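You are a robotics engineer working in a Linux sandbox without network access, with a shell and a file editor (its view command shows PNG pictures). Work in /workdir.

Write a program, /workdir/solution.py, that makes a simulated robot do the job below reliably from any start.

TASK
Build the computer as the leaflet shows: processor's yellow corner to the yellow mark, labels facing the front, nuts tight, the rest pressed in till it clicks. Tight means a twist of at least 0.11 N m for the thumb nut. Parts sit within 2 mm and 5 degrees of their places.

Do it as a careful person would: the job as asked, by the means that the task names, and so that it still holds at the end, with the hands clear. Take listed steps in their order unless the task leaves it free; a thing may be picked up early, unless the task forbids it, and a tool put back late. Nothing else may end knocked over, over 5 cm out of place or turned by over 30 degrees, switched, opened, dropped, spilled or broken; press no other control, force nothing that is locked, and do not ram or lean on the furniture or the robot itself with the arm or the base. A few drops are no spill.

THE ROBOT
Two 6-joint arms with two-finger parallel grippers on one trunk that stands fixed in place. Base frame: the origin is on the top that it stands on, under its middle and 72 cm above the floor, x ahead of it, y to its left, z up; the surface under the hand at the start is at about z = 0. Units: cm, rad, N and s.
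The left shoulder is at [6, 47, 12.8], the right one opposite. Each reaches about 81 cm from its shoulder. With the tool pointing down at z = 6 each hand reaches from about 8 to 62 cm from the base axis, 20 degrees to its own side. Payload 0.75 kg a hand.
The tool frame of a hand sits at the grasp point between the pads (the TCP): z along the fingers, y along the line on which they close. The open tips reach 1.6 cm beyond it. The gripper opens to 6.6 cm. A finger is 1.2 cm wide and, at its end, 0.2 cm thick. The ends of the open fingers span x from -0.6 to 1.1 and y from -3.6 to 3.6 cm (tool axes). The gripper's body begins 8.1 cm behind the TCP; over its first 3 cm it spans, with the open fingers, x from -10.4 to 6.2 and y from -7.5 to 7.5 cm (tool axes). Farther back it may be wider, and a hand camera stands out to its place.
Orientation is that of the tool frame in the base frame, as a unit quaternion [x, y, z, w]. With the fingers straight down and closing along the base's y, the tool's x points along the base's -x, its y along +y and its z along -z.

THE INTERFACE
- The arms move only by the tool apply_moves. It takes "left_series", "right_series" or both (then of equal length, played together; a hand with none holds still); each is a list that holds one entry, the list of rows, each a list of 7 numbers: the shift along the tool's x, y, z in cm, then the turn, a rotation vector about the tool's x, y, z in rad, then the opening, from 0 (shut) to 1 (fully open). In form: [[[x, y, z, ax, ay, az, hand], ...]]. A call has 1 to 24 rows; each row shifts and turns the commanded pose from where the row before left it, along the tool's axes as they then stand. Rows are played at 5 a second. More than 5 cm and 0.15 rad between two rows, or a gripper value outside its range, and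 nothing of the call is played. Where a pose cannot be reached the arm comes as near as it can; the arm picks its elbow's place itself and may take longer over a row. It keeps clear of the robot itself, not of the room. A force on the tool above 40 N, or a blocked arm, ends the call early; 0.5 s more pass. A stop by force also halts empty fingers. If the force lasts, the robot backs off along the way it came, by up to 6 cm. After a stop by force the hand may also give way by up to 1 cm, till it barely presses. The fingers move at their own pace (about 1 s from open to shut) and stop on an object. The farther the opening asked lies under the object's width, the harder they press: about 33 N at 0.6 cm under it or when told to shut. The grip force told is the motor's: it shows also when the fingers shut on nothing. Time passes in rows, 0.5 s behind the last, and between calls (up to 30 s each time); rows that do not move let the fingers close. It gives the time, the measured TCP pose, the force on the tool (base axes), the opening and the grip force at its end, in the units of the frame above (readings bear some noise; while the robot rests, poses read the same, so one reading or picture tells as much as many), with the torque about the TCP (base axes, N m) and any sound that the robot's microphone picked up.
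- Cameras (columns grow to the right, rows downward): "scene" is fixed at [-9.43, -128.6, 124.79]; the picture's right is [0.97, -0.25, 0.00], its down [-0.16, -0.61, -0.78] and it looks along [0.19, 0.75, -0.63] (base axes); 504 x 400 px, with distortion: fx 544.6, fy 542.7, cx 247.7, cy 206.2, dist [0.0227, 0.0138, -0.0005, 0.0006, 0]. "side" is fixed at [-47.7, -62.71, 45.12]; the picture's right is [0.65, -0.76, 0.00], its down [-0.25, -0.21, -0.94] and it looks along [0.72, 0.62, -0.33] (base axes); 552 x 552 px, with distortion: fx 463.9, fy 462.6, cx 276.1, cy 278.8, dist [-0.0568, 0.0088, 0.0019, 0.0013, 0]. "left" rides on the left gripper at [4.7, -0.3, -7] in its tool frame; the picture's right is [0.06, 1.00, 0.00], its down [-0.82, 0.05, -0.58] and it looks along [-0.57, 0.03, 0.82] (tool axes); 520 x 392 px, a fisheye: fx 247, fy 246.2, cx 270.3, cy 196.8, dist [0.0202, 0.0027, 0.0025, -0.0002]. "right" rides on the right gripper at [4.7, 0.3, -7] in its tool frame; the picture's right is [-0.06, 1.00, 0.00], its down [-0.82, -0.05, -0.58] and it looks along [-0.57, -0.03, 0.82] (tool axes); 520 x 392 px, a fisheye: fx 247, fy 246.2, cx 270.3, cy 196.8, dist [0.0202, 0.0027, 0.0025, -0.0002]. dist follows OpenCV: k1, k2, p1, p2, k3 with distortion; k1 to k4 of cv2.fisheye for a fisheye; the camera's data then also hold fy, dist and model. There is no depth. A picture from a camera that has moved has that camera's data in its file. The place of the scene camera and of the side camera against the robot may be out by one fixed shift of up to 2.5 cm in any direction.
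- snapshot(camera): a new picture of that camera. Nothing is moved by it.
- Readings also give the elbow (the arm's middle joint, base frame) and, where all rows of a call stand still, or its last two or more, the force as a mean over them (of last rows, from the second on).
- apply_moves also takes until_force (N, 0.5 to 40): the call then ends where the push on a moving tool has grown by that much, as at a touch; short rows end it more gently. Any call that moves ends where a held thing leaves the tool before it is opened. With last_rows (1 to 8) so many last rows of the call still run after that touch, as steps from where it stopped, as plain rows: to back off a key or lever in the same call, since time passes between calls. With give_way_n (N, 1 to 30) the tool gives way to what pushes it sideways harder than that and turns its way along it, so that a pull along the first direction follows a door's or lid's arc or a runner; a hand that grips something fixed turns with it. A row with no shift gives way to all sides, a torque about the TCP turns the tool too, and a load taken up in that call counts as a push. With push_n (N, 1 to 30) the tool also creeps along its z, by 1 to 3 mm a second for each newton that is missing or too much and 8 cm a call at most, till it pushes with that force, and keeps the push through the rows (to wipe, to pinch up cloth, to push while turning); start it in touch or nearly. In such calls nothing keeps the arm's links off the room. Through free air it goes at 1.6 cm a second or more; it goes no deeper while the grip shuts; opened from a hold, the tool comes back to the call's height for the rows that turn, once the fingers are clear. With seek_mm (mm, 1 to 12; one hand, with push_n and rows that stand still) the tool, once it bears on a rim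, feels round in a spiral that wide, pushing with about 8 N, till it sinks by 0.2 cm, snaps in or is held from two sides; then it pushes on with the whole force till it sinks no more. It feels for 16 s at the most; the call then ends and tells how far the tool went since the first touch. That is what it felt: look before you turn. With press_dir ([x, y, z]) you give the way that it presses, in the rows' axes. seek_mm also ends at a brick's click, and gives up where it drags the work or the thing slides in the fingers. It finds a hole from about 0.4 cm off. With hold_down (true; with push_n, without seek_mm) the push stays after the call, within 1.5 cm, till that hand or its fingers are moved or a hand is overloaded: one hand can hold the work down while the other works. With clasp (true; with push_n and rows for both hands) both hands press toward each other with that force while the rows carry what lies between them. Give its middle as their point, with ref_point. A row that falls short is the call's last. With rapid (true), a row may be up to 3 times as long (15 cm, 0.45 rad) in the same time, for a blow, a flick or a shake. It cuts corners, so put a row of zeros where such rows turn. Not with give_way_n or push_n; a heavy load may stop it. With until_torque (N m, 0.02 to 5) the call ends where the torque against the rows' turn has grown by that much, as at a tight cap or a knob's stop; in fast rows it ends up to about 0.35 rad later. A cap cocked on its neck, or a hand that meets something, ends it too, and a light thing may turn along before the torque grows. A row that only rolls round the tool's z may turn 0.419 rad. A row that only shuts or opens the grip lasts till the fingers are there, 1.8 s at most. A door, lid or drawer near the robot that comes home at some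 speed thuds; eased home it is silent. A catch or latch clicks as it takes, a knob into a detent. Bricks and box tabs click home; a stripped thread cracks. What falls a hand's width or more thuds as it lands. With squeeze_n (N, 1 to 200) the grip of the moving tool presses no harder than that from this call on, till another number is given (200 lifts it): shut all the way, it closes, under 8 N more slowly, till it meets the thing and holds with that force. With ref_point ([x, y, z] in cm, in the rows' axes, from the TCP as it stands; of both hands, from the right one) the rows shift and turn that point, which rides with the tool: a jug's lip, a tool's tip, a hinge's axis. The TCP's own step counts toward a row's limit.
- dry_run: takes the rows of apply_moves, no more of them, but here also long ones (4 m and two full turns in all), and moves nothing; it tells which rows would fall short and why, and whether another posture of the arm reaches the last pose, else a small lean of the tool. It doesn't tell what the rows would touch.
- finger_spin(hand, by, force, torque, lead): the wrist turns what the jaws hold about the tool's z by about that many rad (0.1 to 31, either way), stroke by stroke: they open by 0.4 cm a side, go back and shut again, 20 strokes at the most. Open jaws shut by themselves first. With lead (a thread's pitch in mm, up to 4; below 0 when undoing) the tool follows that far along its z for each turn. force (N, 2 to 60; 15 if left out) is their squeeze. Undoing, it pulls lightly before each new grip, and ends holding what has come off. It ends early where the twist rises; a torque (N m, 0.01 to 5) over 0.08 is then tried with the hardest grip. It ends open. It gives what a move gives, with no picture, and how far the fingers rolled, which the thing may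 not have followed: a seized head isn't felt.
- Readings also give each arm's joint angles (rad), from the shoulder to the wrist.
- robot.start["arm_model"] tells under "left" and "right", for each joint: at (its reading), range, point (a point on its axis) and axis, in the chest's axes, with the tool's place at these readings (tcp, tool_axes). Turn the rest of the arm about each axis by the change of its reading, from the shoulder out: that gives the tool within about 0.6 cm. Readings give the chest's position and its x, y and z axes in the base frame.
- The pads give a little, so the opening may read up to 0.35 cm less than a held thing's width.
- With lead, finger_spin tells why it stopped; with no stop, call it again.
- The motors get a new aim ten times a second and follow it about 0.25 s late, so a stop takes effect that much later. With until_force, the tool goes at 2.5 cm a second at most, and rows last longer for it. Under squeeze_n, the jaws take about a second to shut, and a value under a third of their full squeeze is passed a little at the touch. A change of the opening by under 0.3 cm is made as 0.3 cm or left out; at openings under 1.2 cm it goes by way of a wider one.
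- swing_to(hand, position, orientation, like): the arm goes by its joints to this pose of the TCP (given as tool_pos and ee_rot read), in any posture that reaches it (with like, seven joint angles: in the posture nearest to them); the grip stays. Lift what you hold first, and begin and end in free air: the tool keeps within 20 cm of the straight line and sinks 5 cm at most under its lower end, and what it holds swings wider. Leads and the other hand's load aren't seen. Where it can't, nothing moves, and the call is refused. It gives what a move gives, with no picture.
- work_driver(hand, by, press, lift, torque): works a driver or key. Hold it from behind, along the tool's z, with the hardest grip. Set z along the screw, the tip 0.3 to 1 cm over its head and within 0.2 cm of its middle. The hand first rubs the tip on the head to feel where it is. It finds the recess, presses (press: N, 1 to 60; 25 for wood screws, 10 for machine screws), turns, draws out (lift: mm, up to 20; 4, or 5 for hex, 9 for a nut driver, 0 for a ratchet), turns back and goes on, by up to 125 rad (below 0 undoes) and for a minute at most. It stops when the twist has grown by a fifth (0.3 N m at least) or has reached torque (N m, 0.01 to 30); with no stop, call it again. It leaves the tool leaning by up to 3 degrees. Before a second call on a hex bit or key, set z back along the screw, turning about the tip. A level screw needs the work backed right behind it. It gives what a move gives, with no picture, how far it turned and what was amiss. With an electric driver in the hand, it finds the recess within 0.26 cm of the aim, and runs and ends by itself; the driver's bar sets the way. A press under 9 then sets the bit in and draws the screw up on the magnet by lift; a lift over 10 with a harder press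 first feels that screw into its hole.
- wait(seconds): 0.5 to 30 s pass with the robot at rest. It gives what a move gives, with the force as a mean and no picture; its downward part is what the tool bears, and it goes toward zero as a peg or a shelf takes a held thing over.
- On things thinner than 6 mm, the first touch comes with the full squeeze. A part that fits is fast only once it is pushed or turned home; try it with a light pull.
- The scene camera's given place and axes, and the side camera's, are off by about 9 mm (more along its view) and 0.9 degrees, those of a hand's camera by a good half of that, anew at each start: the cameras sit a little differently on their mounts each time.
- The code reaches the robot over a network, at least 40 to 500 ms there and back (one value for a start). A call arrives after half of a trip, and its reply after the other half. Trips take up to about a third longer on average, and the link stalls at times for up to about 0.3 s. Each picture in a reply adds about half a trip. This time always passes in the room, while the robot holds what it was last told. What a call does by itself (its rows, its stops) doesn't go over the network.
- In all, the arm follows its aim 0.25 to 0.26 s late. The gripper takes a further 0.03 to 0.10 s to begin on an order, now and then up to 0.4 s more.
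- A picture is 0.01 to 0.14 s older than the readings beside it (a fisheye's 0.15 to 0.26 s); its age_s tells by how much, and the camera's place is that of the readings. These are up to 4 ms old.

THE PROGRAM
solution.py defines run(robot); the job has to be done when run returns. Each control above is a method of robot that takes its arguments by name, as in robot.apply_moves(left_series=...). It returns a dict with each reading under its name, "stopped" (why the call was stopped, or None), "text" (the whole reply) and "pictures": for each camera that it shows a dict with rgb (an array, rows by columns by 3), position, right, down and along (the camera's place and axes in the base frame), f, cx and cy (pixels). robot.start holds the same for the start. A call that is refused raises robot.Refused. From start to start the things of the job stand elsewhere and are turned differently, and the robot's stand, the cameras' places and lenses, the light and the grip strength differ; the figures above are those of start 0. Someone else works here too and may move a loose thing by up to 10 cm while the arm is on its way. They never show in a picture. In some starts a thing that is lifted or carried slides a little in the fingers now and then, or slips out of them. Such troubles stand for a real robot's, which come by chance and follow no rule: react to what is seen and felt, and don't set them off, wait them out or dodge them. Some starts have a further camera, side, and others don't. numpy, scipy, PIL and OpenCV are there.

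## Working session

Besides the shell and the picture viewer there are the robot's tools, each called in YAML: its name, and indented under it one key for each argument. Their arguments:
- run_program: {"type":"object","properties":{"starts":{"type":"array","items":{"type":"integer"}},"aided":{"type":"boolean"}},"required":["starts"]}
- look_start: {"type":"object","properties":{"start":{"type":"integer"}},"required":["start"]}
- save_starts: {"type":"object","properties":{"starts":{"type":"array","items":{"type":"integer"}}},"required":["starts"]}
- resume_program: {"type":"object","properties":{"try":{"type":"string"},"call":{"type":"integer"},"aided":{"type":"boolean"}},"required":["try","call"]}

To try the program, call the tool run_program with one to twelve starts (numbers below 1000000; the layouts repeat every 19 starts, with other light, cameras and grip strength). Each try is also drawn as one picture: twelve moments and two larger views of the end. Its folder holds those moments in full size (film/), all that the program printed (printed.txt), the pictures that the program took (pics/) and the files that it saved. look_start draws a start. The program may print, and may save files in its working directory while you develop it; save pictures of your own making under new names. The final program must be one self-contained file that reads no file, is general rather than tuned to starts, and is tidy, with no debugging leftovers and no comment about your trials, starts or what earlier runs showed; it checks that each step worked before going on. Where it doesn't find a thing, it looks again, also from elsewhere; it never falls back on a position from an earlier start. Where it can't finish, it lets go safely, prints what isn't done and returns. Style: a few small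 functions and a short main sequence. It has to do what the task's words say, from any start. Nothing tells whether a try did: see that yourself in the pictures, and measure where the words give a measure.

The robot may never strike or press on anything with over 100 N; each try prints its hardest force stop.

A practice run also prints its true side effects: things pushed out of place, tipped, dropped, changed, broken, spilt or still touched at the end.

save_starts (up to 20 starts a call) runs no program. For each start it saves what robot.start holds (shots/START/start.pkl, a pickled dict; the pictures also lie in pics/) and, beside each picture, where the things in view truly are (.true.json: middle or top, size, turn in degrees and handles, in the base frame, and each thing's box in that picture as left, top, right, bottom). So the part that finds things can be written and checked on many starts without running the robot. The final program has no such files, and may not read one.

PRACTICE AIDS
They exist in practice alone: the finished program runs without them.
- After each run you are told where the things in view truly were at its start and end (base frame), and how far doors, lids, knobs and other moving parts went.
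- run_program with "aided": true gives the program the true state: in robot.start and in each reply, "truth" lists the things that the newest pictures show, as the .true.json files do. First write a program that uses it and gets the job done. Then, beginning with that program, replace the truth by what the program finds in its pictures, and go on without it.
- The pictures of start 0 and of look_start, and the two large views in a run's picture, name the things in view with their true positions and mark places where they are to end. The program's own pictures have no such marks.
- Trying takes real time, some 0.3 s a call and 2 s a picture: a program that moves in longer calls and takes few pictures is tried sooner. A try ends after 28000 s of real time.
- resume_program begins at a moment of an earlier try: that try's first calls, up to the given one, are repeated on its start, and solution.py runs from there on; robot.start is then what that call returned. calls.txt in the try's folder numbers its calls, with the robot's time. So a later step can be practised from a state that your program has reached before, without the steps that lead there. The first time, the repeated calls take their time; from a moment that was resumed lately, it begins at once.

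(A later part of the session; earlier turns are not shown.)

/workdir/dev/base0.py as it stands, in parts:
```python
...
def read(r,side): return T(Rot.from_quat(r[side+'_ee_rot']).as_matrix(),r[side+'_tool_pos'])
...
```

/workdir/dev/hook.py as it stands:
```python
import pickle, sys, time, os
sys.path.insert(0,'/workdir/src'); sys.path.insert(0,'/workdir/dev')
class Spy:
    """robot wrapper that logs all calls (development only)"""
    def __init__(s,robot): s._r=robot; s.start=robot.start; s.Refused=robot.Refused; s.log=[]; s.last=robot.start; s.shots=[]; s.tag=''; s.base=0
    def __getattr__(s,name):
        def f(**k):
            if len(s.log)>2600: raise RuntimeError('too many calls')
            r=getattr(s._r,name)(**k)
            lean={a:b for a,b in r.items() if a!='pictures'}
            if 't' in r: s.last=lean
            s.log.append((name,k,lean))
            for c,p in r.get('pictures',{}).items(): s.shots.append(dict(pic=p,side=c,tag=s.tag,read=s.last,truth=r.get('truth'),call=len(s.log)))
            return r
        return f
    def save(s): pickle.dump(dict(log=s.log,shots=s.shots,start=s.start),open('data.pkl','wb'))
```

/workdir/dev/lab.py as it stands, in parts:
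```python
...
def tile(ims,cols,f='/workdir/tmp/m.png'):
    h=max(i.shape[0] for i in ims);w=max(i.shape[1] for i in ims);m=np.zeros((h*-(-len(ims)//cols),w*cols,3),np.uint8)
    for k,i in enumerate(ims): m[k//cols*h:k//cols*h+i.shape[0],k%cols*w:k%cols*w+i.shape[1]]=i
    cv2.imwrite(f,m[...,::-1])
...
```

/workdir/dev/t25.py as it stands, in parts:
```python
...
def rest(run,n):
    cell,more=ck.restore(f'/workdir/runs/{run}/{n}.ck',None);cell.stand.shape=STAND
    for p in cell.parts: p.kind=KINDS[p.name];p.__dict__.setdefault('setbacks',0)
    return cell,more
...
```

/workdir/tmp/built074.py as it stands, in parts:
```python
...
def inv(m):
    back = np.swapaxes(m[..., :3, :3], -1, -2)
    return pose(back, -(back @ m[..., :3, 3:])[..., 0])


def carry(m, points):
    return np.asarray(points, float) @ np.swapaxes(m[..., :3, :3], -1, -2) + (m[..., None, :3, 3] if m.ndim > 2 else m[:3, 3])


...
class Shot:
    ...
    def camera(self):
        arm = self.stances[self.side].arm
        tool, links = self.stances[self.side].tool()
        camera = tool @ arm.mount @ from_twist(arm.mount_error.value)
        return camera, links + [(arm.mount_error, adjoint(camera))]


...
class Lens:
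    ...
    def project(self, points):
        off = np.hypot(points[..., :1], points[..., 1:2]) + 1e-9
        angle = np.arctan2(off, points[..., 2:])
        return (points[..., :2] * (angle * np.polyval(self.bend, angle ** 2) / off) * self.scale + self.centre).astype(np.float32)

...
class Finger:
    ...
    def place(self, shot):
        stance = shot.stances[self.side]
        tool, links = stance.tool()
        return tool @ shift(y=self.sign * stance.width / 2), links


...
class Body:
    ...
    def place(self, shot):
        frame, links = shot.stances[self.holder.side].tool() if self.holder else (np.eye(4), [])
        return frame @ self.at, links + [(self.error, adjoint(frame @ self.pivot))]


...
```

```bash
cd /workdir; cat dev/t25.py; cat dev/ex.py; cat dev/ck.py; sed -n 1,117p src/finder.py | cut -c1-220; sed -n 140,241p src/finder.py | cut -c1-220
```

```text
from t15 import *
def rest(run,n):
    cell,more=ck.restore(f'/workdir/runs/{run}/{n}.ck',None);cell.stand.shape=STAND
    for p in cell.parts: p.kind=KINDS[p.name];p.__dict__.setdefault('setbacks',0)
    return cell,more
if __name__=='__main__':
  for n in ('trouble11','in14'):
    cell,more=rest('052_start32',n);part=cell.parts[11]
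    print(n,part.at.round(2))
    for arm in cell.arms:
        o=Options(cell,arm,part,part.at,4,0);f=np.flatnonzero(np.isfinite(o.cost));print(arm.side,[(i,part.kind.grasps[1][i],o.cost[i].round(1)) for i in f])
        o=Options(cell,arm,part,cell.board.at@part.seat,2.8,.3);print(' place',arm.side,np.sort(o.cost)[:5])
    if n=='trouble11':
        S=more['last'][0];tile([view(s,carry(part.at,part.shape.middle),8,[part,cell.rack,cell.parts[12]],n=480) for s in S],2)
  cell,more=rest('052_start31','end7');print([(a.side,a.read,a.aim,a.bias) for a in cell.arms]);print(cell.parts[7].at,cell.parts[7].holder)
from hook import *
from work import *
import ck,traceback,re,builtins,os
np.set_printoptions(linewidth=250,suppress=True,precision=2)
PLAIN=re.compile(r'^(t:|left|right|chest|stops so)')
def extra(text): return ' '.join(l[:400] for l in text.split('\n') if l and not PLAIN.match(l))
FORCE=[0];CUR=[0];COUNT={}
class Cap(Exception): pass
LIMIT=dict(troubles=5,minutes=40);T0=time.time()
def MARK(cell,tag):
    name=f'{tag}{CUR[0]}';COUNT[name]=COUNT.get(name,0)+1;name+='abcdefghijklmnopqrstuvwxyz'[COUNT[name]-1].replace('a','')
    note(f'@{name} {len(cell.robot.log)+cell.robot.base}');ck.save(cell,name,last=getattr(cell,'last',None),part=cell.parts[CUR[0]])
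    if tag=='trouble' and (COUNT[f'{tag}{CUR[0]}']>=LIMIT['troubles'] or time.time()-T0>60*LIMIT['minutes']): raise Cap(name)
builtins.MARK=MARK;builtins.CUR=CUR
def begin(robot,path=None,base=0):
    r=Spy(robot);r.base=base
    if path: 
        cell,more=ck.restore('/workdir/runs/'+path+'.ck',r)
        was=[a.read for a in cell.arms]
        for a in cell.arms: a.take(robot.start);a.clicked=a.lost=False
        for p in cell.parts: p.__dict__={**dict(proofs=[],tried=[],presses=0,attempts=0,turned=0),**p.__dict__}
        print('replay off',[np.abs(a.read-q).max().round(3) for a,q in zip(cell.arms,was)])
    else: cell=Cell(r);more={}
    return r,cell,more
def go(robot,path=None,base=0,ks=range(15),first=None):
    r,cell,more=begin(robot,path,base);t=time.time()
    try:
        if not path: print('unseen',[p.name for p in survey(cell)]);ck.save(cell,'survey')
        if first: first(r,cell,more)
        for g in ((0,1),(2,),(3,),(4,5,6,7),(8,),(9,10),(11,12),(13,14)):
            step=[cell.parts[k] for k in g if k in ks]
            while step:
                try: build(cell,step)
                except (Trouble,Cap) as e:
                    k=CUR[0];print('FAILED',k,e);MARK(cell,'end');recover(cell);retire(cell);step.remove(cell.parts[k])
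                    if k in(2,3) or time.time()-T0>60*LIMIT['minutes'] or any(a.load for a in cell.arms): raise Cap('end')
            if set(g)&set(ks): review(cell)
        retire(cell)
    except Cap as e: print('CAPPED at',e)
    except Exception: traceback.print_exc(limit=-3,file=sys.stdout);MARK(cell,'end')
    finally: r.save();print('real',round(time.time()-t))
"""checkpoints of the Cell for resumed tries (development only)"""
from hook import *
import model,world,parts,cell as cellmod,io,numpy as np
def named():
    d={}
    for m in(model,world,cellmod,parts):
        for k,v in vars(m).items():
            if type(v).__name__=='Shape': d[k]=v
    for k,v in parts.KINDS.items(): d['K'+k]=v
    for k,v in world.FINGERS.items(): d['F%d'%k]=v
    return d
def save(cell,name,**more):
    ids={id(v):k for k,v in named().items()};ids[id(cell.robot)]='robot';m=cell.mapped;cell.mapped=None,None;last=cell.__dict__.pop('last',None)
    class P(pickle.Pickler):
        def persistent_id(s,o): return ids.get(id(o))
    P(open(name+'.ck','wb')).dump((cell,more));cell.mapped=m;cell.last=last
    n=getattr(cell.robot,'log',None)
    if n is not None: open('ck.txt','a').write(f'{name} {len(n)+cell.robot.base}\n')
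def restore(path,robot):
    d=named();d['robot']=robot
    class U(pickle.Unpickler):
        def persistent_load(s,k): return d[k]
    cell,more=U(open(path,'rb')).load()
    for p,n in zip(cell.parts,sum(parts.leaflet_steps(cell.tray,cell.rack),[])): p.seat,p.home=n.seat,n.home
    return cell,more
from survey import *


# ---------------------------------------------------------------- finding the leaflet, the holders and the parts

SHEET = Shape(LEAFLET.solids[0])


def adopt(evidence, body):
    for view in evidence:
        view.add([(body.shape, body.at)])


def find_leaflet(cell, evidence):
    x, y, yaw = np.mgrid[15:27:1.5, -20:21:1.5, -0.2:0.21:0.1].reshape(3, -1)
    views = [(view, 40) for view in evidence]
    at = climb(views, SHEET, cell.board.at @ pose(rot(2, yaw), np.c_[x, y, 0 * x]), 0.7, (0.005, 0.005, 0.03))
    cell.leaflet.put(level(at), 2, 2, 0.05, 0.002, 0.002, 0.05)
    fit([view.shot for view in evidence], known(cell), [cell.leaflet], [cell.leaflet.error], (12, 8, 4), lambda body: 10)
    adopt(evidence, cell.leaflet)


def guess_holder(cell, evidence, holder, point):
    """How well a holder, with the parts that it should offer, fits about a point, and its pose there."""
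    full = Shape(*holder.shape.solids, *[s.moved(part.home) for part in cell.parts if part.mat is holder for s in part.shape.solids])
    views = seeing(evidence, point, 5)
    x, y, yaw = np.mgrid[-6:6.1:1.5, -6:6.1:1.5, 0:6.28:0.17].reshape(3, -1)
    at = climb(views, full, pose(rot(2, yaw), np.c_[x, y, 0 * x] + point * (1, 1, 0)), 0.7, (0.005, 0.005, 0.06))
    total, area = support(views, full, at[None])
    return total[0] / (area[0] + 50), level(at)


def find_holders(cell, evidence):
    """Finds the two holders by their mats, and which is which by what stands on them; tells whether both are there."""
    holders, points = (cell.tray, cell.rack), seeds(evidence, TRAY, cell.ground([cell.haze]), 3)
    pairs = itertools.product(*[[guess_holder(cell, evidence, holder, point) for point in points] for holder in holders])
    pairs = [(a, b) for a, b in pairs if min(a[0], b[0]) > 1 and apart(a[1], b[1])[0] > 20]
    for holder, (_, at) in zip(holders, max(pairs, key=lambda pair: pair[0][0] + pair[1][0], default=())):
        holder.put(at, 1, 1, 0.02, 0.001, 0.001, 0.1)
        fit([view.shot for view in evidence], known(cell), [holder], [holder.error], (10, 6, 4), lambda body: 8)
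    return bool(pairs)


def judge(cell, evidence, part, at, score):
    """Fits a part's edges from a guessed pose; gives how convincing that is (above 0 if at all), and the pose."""
    middle = carry(at, part.shape.middle)
    part.put(at, 0.5, 0.1, pivot=middle)
    views = seeing(evidence, middle, 5)
    found = hits(fit([view.shot for view, _ in views], known(cell), [part], [part.error], (7, 4, 3)))
    at, part.base = part.at, None
    return (found.sum() - 0.55 * len(found) - 4) * np.sqrt(score) if score > 0 else -1, at


def find_near(cell, evidence, part, at):
    poses = jiggled(part.shape, np.tile(at, (30, 1, 1)), 0.3, 0.05)
    return judge(cell, evidence, part, *match(evidence, part.shape, poses, 0.25, 0.05))


def find_anywhere(cell, evidence, part, points=None):
    """Tries the likeliest places, with the part flat on one of its sides and also leaning."""
    ground, size = cell.ground([cell.haze, part]), np.linalg.norm(part.shape.high - part.shape.low)
    lies = np.concatenate([CUBE, KEYED.repeat(12, 0)])
    found = [match(evidence, part.shape, scattered(part.shape, point, ground, lies), size / 10, (tilt, tilt, 0.3), ground)
             for point in points or seeds(evidence, part.shape, ground, 4 if size > 4 else 9) for tilt in (0, 0.2)]
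    return max((judge(cell, evidence, part, *f) for f in found if f[1] > 0), key=lambda f: f[0], default=(-1, None))


def find_parts(cell, evidence, parts):
    """Looks for the parts on their holders and then anywhere, large ones first; gives those not found."""
    parts = sorted(parts, key=lambda part: -np.prod(part.shape.high - part.shape.low))
    for at_home in (True, False):
        for part in parts:
            if part.base is None and (part.mat or not at_home):
                merit, at = find_near(cell, evidence, part, part.mat.at @ part.home) if at_home else find_anywhere(cell, evidence, part)
                if merit > 0:
                    part.put(at, 0.3, 0.05)
                    adopt(evidence, part)
    return [part for part in parts if part.base is None]


def survey(cell):
    """Calibrates both arms and finds everything on the table."""
    cell.haze.put(np.eye(4), 1)
    furnish(cell, shift(29, 1))
    near, wide = [], []
    for attempt in range(3):
        for arm in cell.arms[::-1]:
            cell.clear_away(cell.other(arm))
            near += [] if attempt else board_shots(cell, arm, near)
            wide += table_shots(cell, arm, half_table(arm), 7)
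        cell.leaflet.base = None
        evidence = [Evidence(shot, staged(shot, known(cell))) for shot in wide]
        find_leaflet(cell, evidence)
        if find_holders(cell, evidence):
            calibrate(cell, near + wide, [cell.board, cell.tray, cell.rack])
            cell.haze.base = None
            return find_parts(cell, [Evidence(shot, staged(shot, known(cell))) for shot in wide], cell.parts)
    raise Trouble("the parts holders were not found")


# ---------------------------------------------------------------- measuring a part from close by

def insight(cell, arm, q, part):
    """What a picture from q (None: from here) would tell of a part's pose, as an information matrix."""
    shot = Shot(arm.side, {one.side: Stance(one, q if one is arm else None) for one in cell.arms})
    slopes = Outline(shot, part, staged(shot, known(cell)), 3).slopes(carry(part.place(shot)[0], part.shape.middle))
    slopes[:, 3:] /= np.linalg.norm(part.shape.high - part.shape.low) / 2
    return slopes.T @ slopes / 400


def telling(cell, arm, part, choices, have):
    """That one of the poses from which a picture adds most to what is known of a part's pose."""
    gains = np.array([insight(cell, arm, q, part) for q in choices]).reshape(-1, 6, 6)
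    merits = np.linalg.slogdet(np.eye(6) + have + gains)[1] + RANDOM.normal(size=len(gains)) * 0.15
    return cell.reachable(arm, choices, merits - 0.25 * np.abs(choices - arm.joints).max(1))


    return [part for part in cell.parts if part.base is not None and not part.holder
            and np.all(np.abs(carry(inv(at) @ part.at, part.shape.middle)[:2]) < carrier.shape.high[:2])]


def take_along(cell, carrier, before, but=None):
    for part in riders(cell, carrier, before):
        if part is not but:
            part.put(carrier.at @ inv(before) @ part.at, 0.3, 0.05)


def measure(cell, shots, part, reaches):
    """Fits a part (if any) to close shots, and the board or holder next to it, which may have slid; gives the outlines."""
    spot = part.place(shots[-1])[0] if part else cell.board.at
    near = {body: body.at for body in (cell.board, cell.tray, cell.rack) if np.linalg.norm((spot - body.at)[:2, 3]) < 19}
    for body, at in near.items():
        body.put(at, 0.2, 0.2, 1e-3, 1e-4, 1e-4, 0.01)
    marks, fingers = [body for body in (part, *near) if body], cell.fingers.get(part and part.holder, [])
    outlines = fit(shots, known(cell), marks + fingers, [body.error for body in marks] + stance_errors(shots),
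                   reaches, lambda body: 2.5 if body is part else 5)
    for body, at in near.items():
        take_along(cell, body, at, part)
    for arm in cell.arms:
        arm.trim = from_twist(shots[-1].stances[arm.side].error.value)
    cell.last = shots, outlines  # dbg
    return outlines


def refine(cell, shots, part):
    """Fits a lying part to close shots; gives the share of its edges that they show there, all of them and the last."""
    settle(cell, part)
    outlines = measure(cell, shots, part, (8, 5, 3, 2))
    found = hits([outline for outline in outlines if outline.shot is shots[-1]], part)
    note('    refined', [f"{hits([o], part).sum()}/{len(hits([o], part))}" for o in outlines if o.body is part])  # dbg
    return hits(outlines, part).mean(), found.mean() if len(found) > 12 else hits(outlines, part).mean() - 0.1


def in_place(cell, shots, carrier, least=80):
    """The share and the number of the edge points of the board or a holder that the shots show where they were, if enough are in view."""
    found = hits(fit(shots, known(cell), [carrier], stance_errors(shots), (6, 3), lambda body: 6))
    note('    carrier', carrier.name, len(found), found.mean().round(2))  # dbg
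    return 1 if len(found) < least else found.mean(), found.sum()


def find_again(cell, shots, carrier):
    """Finds the board or a holder anew if the shots show that it has left its place; tells whether it has."""
    share, count = in_place(cell, shots, carrier)
    if share > 0.4:
        return False
    before, load = carrier.at, riders(cell, carrier, carrier.at)
    full = Shape(*carrier.shape.solids, *[solid.moved(inv(before) @ part.at) for part in load for solid in part.shape.solids])
    views = seeing([Evidence(shot, staged(shot, known(cell, load + [carrier]))) for shot in shots], before[:3, 3] + 3 * Z, 5)
    x, y, yaw = np.mgrid[-10.5:11:1.5, -10.5:11:1.5, -0.45:0.5:0.15].reshape(3, -1)
    carrier.put(level(climb(views, full, before @ pose(rot(2, yaw), np.c_[x, y, 0 * x]), 0.7, (0.005, 0.005, 0.06))), 1, 1, 1e-3, 1e-4, 1e-4, 0.1)
    again = hits(fit(shots, known(cell, load), [carrier], [carrier.error], (10, 6, 4, 3), lambda body: 8))
    note('    moved', to_twist(inv(before) @ carrier.at), again.mean().round(2))  # dbg
    if again.sum() < max(count, 0.5 * len(again), 60):
        carrier.put(before, 1)
    take_along(cell, carrier, before)
    return share < 0.3 or apart(before, carrier.at)[0] > 0.5


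def search_again(cell, part):
    """Looks for a part around its last place, and then all over the table."""
    last, part.base = None if part.base is None else part.at[:3, 3], None
    for attempt in range(3):
        shots = []
        for arm in cell.arms:
            region = half_table(arm)
            if last is not None and attempt == 0:
                region = region[np.linalg.norm((region - last)[:, :2], axis=1) < 14]
            if len(region) > 6:
                cell.free_hand(arm)
                shots += table_shots(cell, arm, region, 3 + len(region) // 50, 21, 29)
        for carrier in (cell.board, cell.tray, cell.rack) if shots else ():
            find_again(cell, shots, carrier)
        if shots and not find_parts(cell, [Evidence(shot, staged(shot, known(cell))) for shot in shots], [part]):
            return
    raise Trouble(f"the {part.name} was not found")


def dot_contrast(shot, at):
    """How much lighter than its rim the middle of the beeper's top is in a shot, if the beeper is at this pose."""
    points = np.r_[ROUND[::3, :3, 0] * 0.08, ROUND[::2, :3, 0] * 0.36] + BEEPER.high * Z
    tones = tone(cv2.remap(shot.rgb, shot.lens.project(carry(inv(shot.camera()[0]) @ at, points[None])), None, cv2.INTER_LINEAR))[0, :, 0]
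    return tones[:8].max() - np.median(tones[8:])


def tell_ends(cell, part, shots):
    """Tells the beeper's top from its foot by the light dot on it, looking at each end that can be seen."""
    flips, arm = (np.eye(4), shift(z=BEEPER.high[2]) @ DOWN), shots[0].stances[shots[0].side].arm
    contrasts = []
    for flip in flips:
        facing = lambda cameras: unit(carry(inv(part.at @ flip), cameras[..., :3, 3]))[..., 2]
        if (part.at @ flip)[2, 2] > -0.5 and all(facing(shot.camera()[0]) < 0.6 for shot in shots):
            choices = cell.viewpoints(arm, part.at[None, :3, 3], 12, 17, None, 400)
            shots = shots + [cell.look_from(arm, cell.reachable(arm, choices, facing(arm.fk(choices) @ arm.mount)))]
            refine(cell, shots, part)
        contrasts.append(max([dot_contrast(shot, part.at @ flip) for shot in shots if facing(shot.camera()[0]) > 0.45], default=0.3))
    note('    dot', np.array(contrasts), part.at[:3, 2])  # dbg
    part.put(part.at @ flips[np.argmax(contrasts)], 0.3, 0.05)
```

```bash
cd /workdir; grep -n "class Shot" -A62 src/*.py | cut -d- -f3- | cut -c1-200; ls runs/074_start197 | head -60 | tr '\n' ' '; ls runs/*/over1.ck | wc -l
python - <<'E'
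import glob,re
for f in sorted(glob.glob('runs/0[5-7]*/log.txt')):
    t=open(f).read(); parts=re.split(r'\n@in(\d+)\w* \d+',t)
    for seg,k in zip(parts[0::2],parts[1::2]):
        if int(k) in (0,1,8,9,10,11,12,13,14) and 'CLICK' not in seg: print(f,k,seg.count('32N'),len(seg))
E
```

```text
src/vision.py:44:class Shot:
    """A picture from a hand's camera, taken or only thought of."""

    def __init__(self, side, stances):
        self.side, self.stances, self.lens = side, stances, stances[side].arm.lens

    def expose(self, picture):
        """Takes in the picture, with the table's colour as the white balance."""
        arm, sample = self.stances[self.side].arm, picture["rgb"][::6, ::6].reshape(-1, 3)
        for tolerance in (0.25, 0.12):
            table = np.linalg.norm((tone(sample * arm.gain) - TONES[INDEX["table"], 0])[:, 1:], axis=1) < tolerance
            if table.mean() > 0.1:
                arm.gain = np.sqrt(arm.gain * LOOKS[INDEX["table"], 0, :3] / np.median(sample[table], 0)).astype(np.float32)
        self.rgb, self.glare = picture["rgb"] * arm.gain, picture["rgb"].min(-1) > 240
        return self

    def camera(self):
        arm = self.stances[self.side].arm
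        tool, links = self.stances[self.side].tool()
        camera = tool @ arm.mount @ from_twist(arm.mount_error.value)
        return camera, links + [(arm.mount_error, adjoint(camera))]


def trace(placed, origin, rays):
    """Distance to, and material of, what the rays meet first among (shape, pose) pairs."""
    distance, material = np.full(len(rays), np.inf), np.full(len(rays), INDEX["backdrop"])
    for shape, at in placed:
        far, solid = shape.cast((origin - at[:3, 3]) @ at[:3, :3], rays @ at[:3, :3])
        nearer = far < distance
        distance[nearer], material[nearer] = far[nearer], shape.materials[solid[nearer]]
    return distance, material


# ---------------------------------------------------------------- fitting shapes to their outlines in pictures

class Outline:
    """The points of a body's edges that a shot should show as a change of material."""

    def __init__(self, shot, body, placed, spacing):
        self.shot, self.body = shot, body
        shape, camera, at = body.shape, shot.camera()[0], body.place(shot)[0]
        marks, eye = shape.marks, (camera[:3, 3] - at[:3, 3]) @ at[:3, :3]
        sight = marks[:, :3] - eye
        pixel = np.linalg.norm(sight, axis=1) / shot.lens.focus
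        keep = (sight * marks[:, 6:9]).sum(1) * (sight * marks[:, 9:12]).sum(1) < 0
        keep &= marks[:, 13] * spacing * pixel < np.linalg.norm(np.cross(unit(sight), marks[:, 3:6]), axis=1)
        marks = marks[keep]
        self.marks = marks[shot.lens.inside(shot.lens.project(carry(inv(camera) @ at, marks[:, :3])))]
        points, across = self.in_camera()
        far = np.linalg.norm(points, axis=1)
        rays = unit(unit(points) + np.array([-1.6, -0.05, 1.6])[:, None, None] * across / shot.lens.focus)
        distance, material = (a.reshape(3, -1) for a in trace(placed, camera[:3, 3], rays.reshape(-1, 3) @ camera[:3, :3].T))
        own = shape.materials[self.marks[:, 12].astype(int)]
        keep = (distance[1] > far - 0.12) & (distance[2] > far - 0.3) & (material[0] == own) & CONTRAST[own, material[2]]
        self.marks, self.inner, self.outer = self.marks[keep], own[keep], material[2, keep]

    def in_camera(self):
        """The points, and the directions that lead out of the solid across the line of sight."""
        m = inv(self.shot.camera()[0]) @ self.body.place(self.shot)[0]
        points = carry(m, self.marks[:, :3])
        across = unit(np.cross(points, self.marks[:, 3:6] @ m[:3, :3].T))
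        centres = carry(m, self.body.shape.centres[self.marks[:, 12].astype(int)])
        return points, across * -np.sign((across * centres).sum(1, keepdims=True))
calls.txt ck.txt data.pkl film film.png in0.ck in1.ck in10.ck in11.ck in12.ck in13.ck in14.ck in2.ck in3.ck in4.ck in5.ck in6.ck in7.ck in8.ck in9.ck let0.ck let1.ck let10.ck let11.ck let12.ck let13.ck let14.ck let2.ck let2b.ck let3.ck let4.ck let5.ck let6.ck let7.ck let8.ck let9.ck log.txt over0.ck over1.ck over10.ck over11.ck over12.ck over13.ck over14.ck over2.ck over2b.ck over3.ck over4.ck over5.ck over6.ck over7.ck over8.ck over9.ck pics printed.txt solution.py survey.ck trouble2.ck 50
runs/053_start37/log.txt 0 0 473
runs/055_start70/log.txt 0 0 864
runs/059_start63/log.txt 1 0 450
runs/061_start104/log.txt 0 0 622
runs/062_start87/log.txt 0 0 790
runs/062_start91/log.txt 0 0 578
runs/062_start91/log.txt 10 0 664
runs/070_start107/log.txt 9 0 72
runs/070_start107/log.txt 10 0 58
runs/070_start107/log.txt 11 0 59
runs/070_start107/log.txt 12 0 59
runs/070_start107/log.txt 13 0 62
runs/070_start107/log.txt 14 0 57
runs/070_start108/log.txt 0 0 745
runs/070_start108/log.txt 9 0 374
runs/070_start108/log.txt 10 0 58
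runs/070_start108/log.txt 12 0 59
runs/070_start108/log.txt 11 0 57
runs/070_start108/log.txt 13 0 59
runs/070_start108/log.txt 14 0 59
runs/070_start110/log.txt 9 0 71
runs/070_start110/log.txt 10 0 61
runs/070_start110/log.txt 11 0 59
runs/070_start110/log.txt 12 0 62
runs/070_start110/log.txt 13 0 60
runs/070_start110/log.txt 14 0 58
runs/070_start161/log.txt 0 0 688
runs/070_start161/log.txt 9 0 70
runs/070_start161/log.txt 10 0 58
runs/070_start161/log.txt 12 0 59
runs/070_start161/log.txt 11 0 59
runs/070_start161/log.txt 13 0 59
runs/070_start161/log.txt 14 0 59
runs/071_start126/log.txt 11 0 72
runs/071_start129/log.txt 13 0 76
runs/071_start129/log.txt 14 0 57
runs/071_start182/log.txt 12 0 58
runs/072_start126/log.txt 10 0 219
```

```bash
cd /workdir/dev; cat > t40.py <<'E'
from t25 import *
import glob
def face(shot,at,n=41,r=1.0):
    x,y=np.meshgrid(*[np.linspace(-r,r,n)]*2)
    pts=np.stack([x,y,0*x+.31],-1)
    return cv2.remap(shot.rgb,shot.lens.project(carry(inv(shot.camera()[0])@at,pts)).astype(np.float32),None,cv2.INTER_CUBIC)
out=[]
for f in sorted(glob.glob('/workdir/runs/*/over1.ck')):
    run=f.split('/')[-2]
    try: cell,more=rest(run,'over1')
    except Exception as e: print(run,repr(e)[:60]); continue
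    part=cell.parts[1]
    shots=[s for s in part.proofs+more['last'][0] if s.side==part.holder.side]
    out.append((run,[face(s,part.place(s)[0],61,1.2) for s in shots]))
pickle.dump(out,open('/workdir/tmp/faces.pkl','wb'))
ims=[cv2.resize(np.clip(f*150/np.median(f[20:40,20:40]),0,255).astype(np.uint8),None,fx=2,fy=2,interpolation=cv2.INTER_CUBIC) for r,fs in out for f in (fs[0],fs[-1])]
print(len(out));tile(ims,12)
E
time python t40.py
```

```text
Traceback (most recent call last):
  File "/workdir/dev/t40.py", line 13, in <module>
    shots=[s for s in part.proofs+more['last'][0] if s.side==part.holder.side]
                      ^^^^^^^^^^^
AttributeError: 'Part' object has no attribute 'proofs'

real	0m0.721s
user	0m0.635s
sys	0m0.122s
```

View /workdir/tmp/m.png

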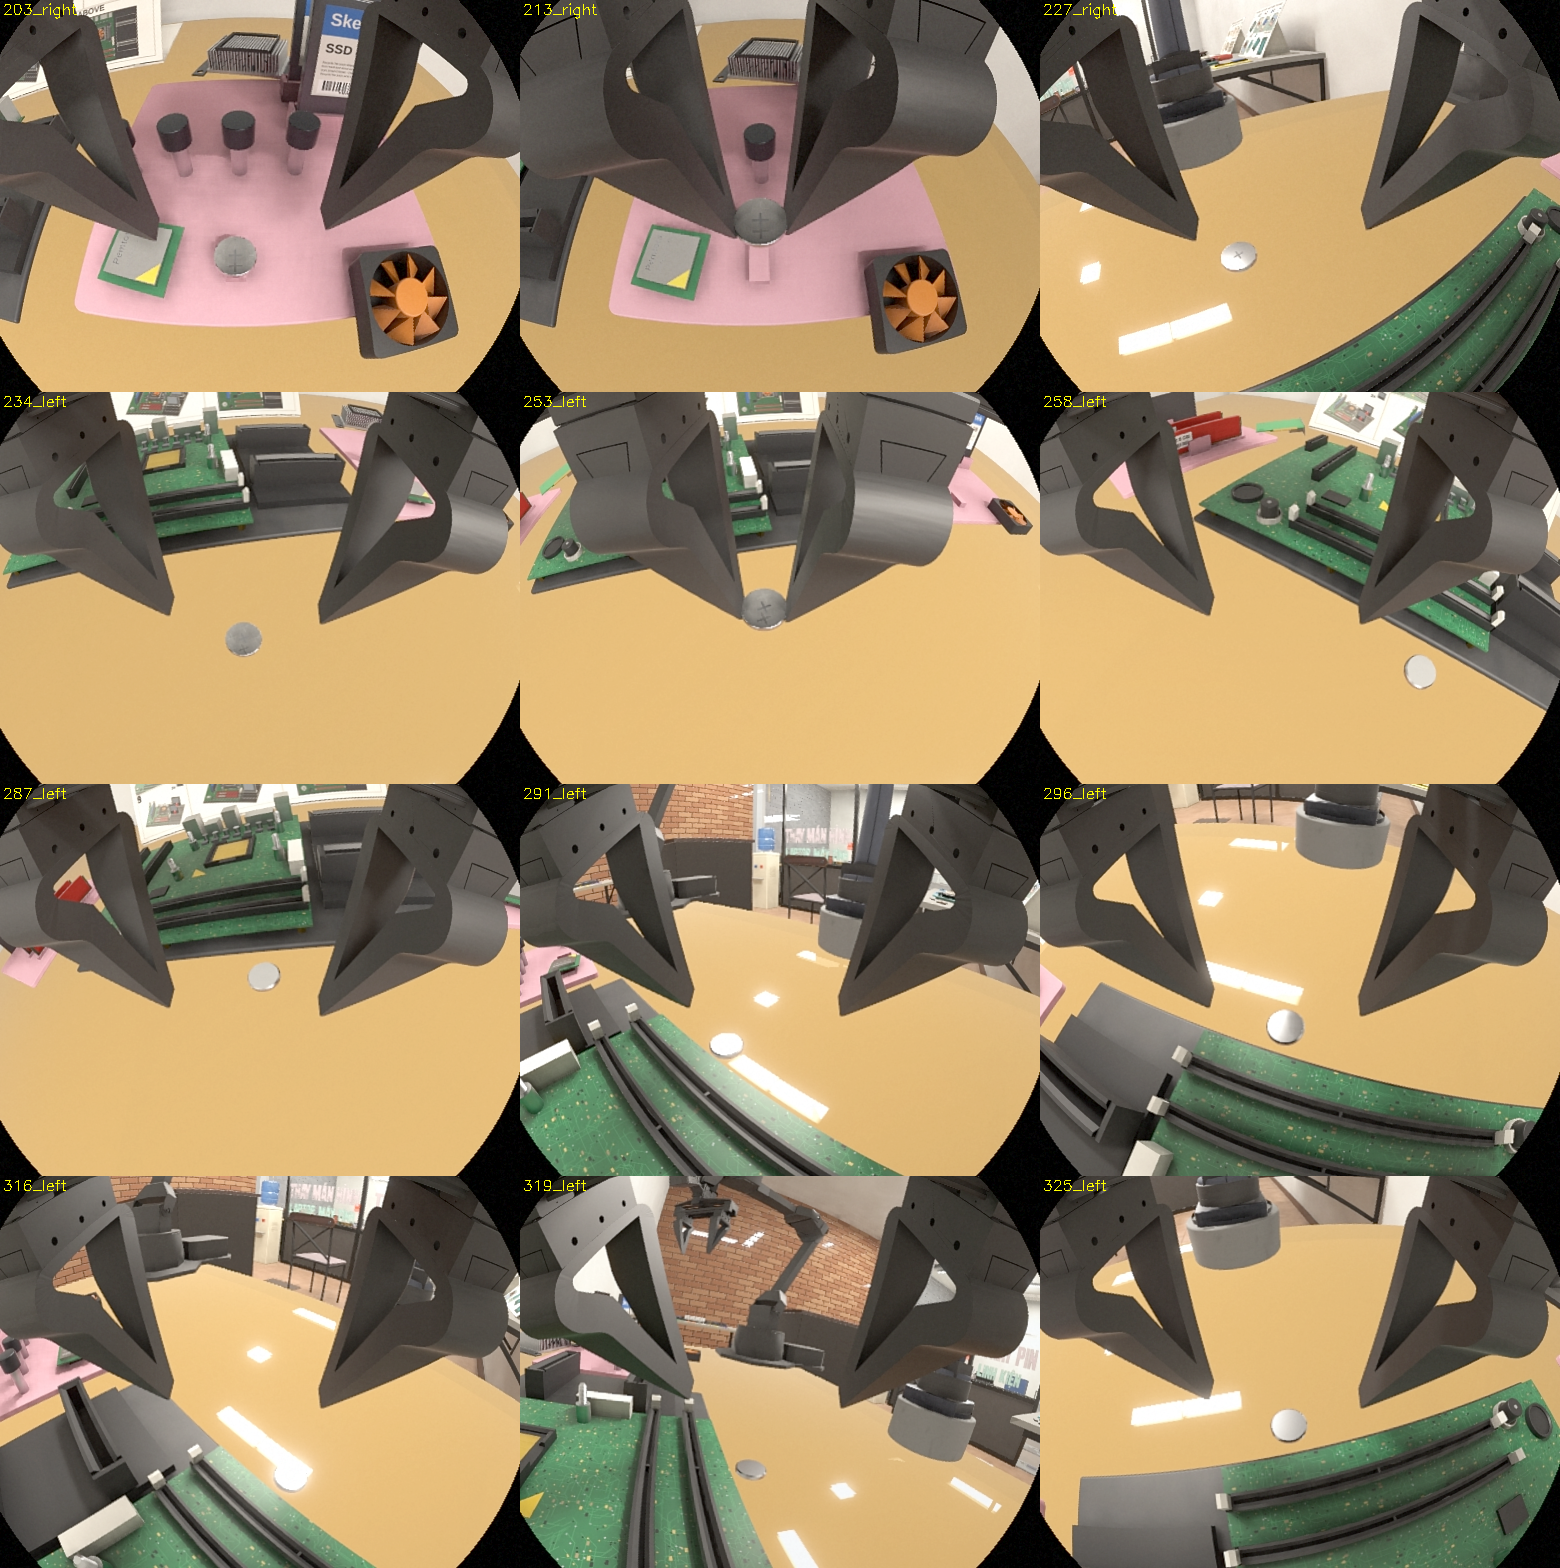

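```bash
cd /workdir/dev; sed -i "s/in part.proofs+more/in getattr(part,'proofs',[])+more/" t40.py; time python t40.py
```

```text
50
real	0m3.491s
user	0m1.316s
sys	0m0.415s
```

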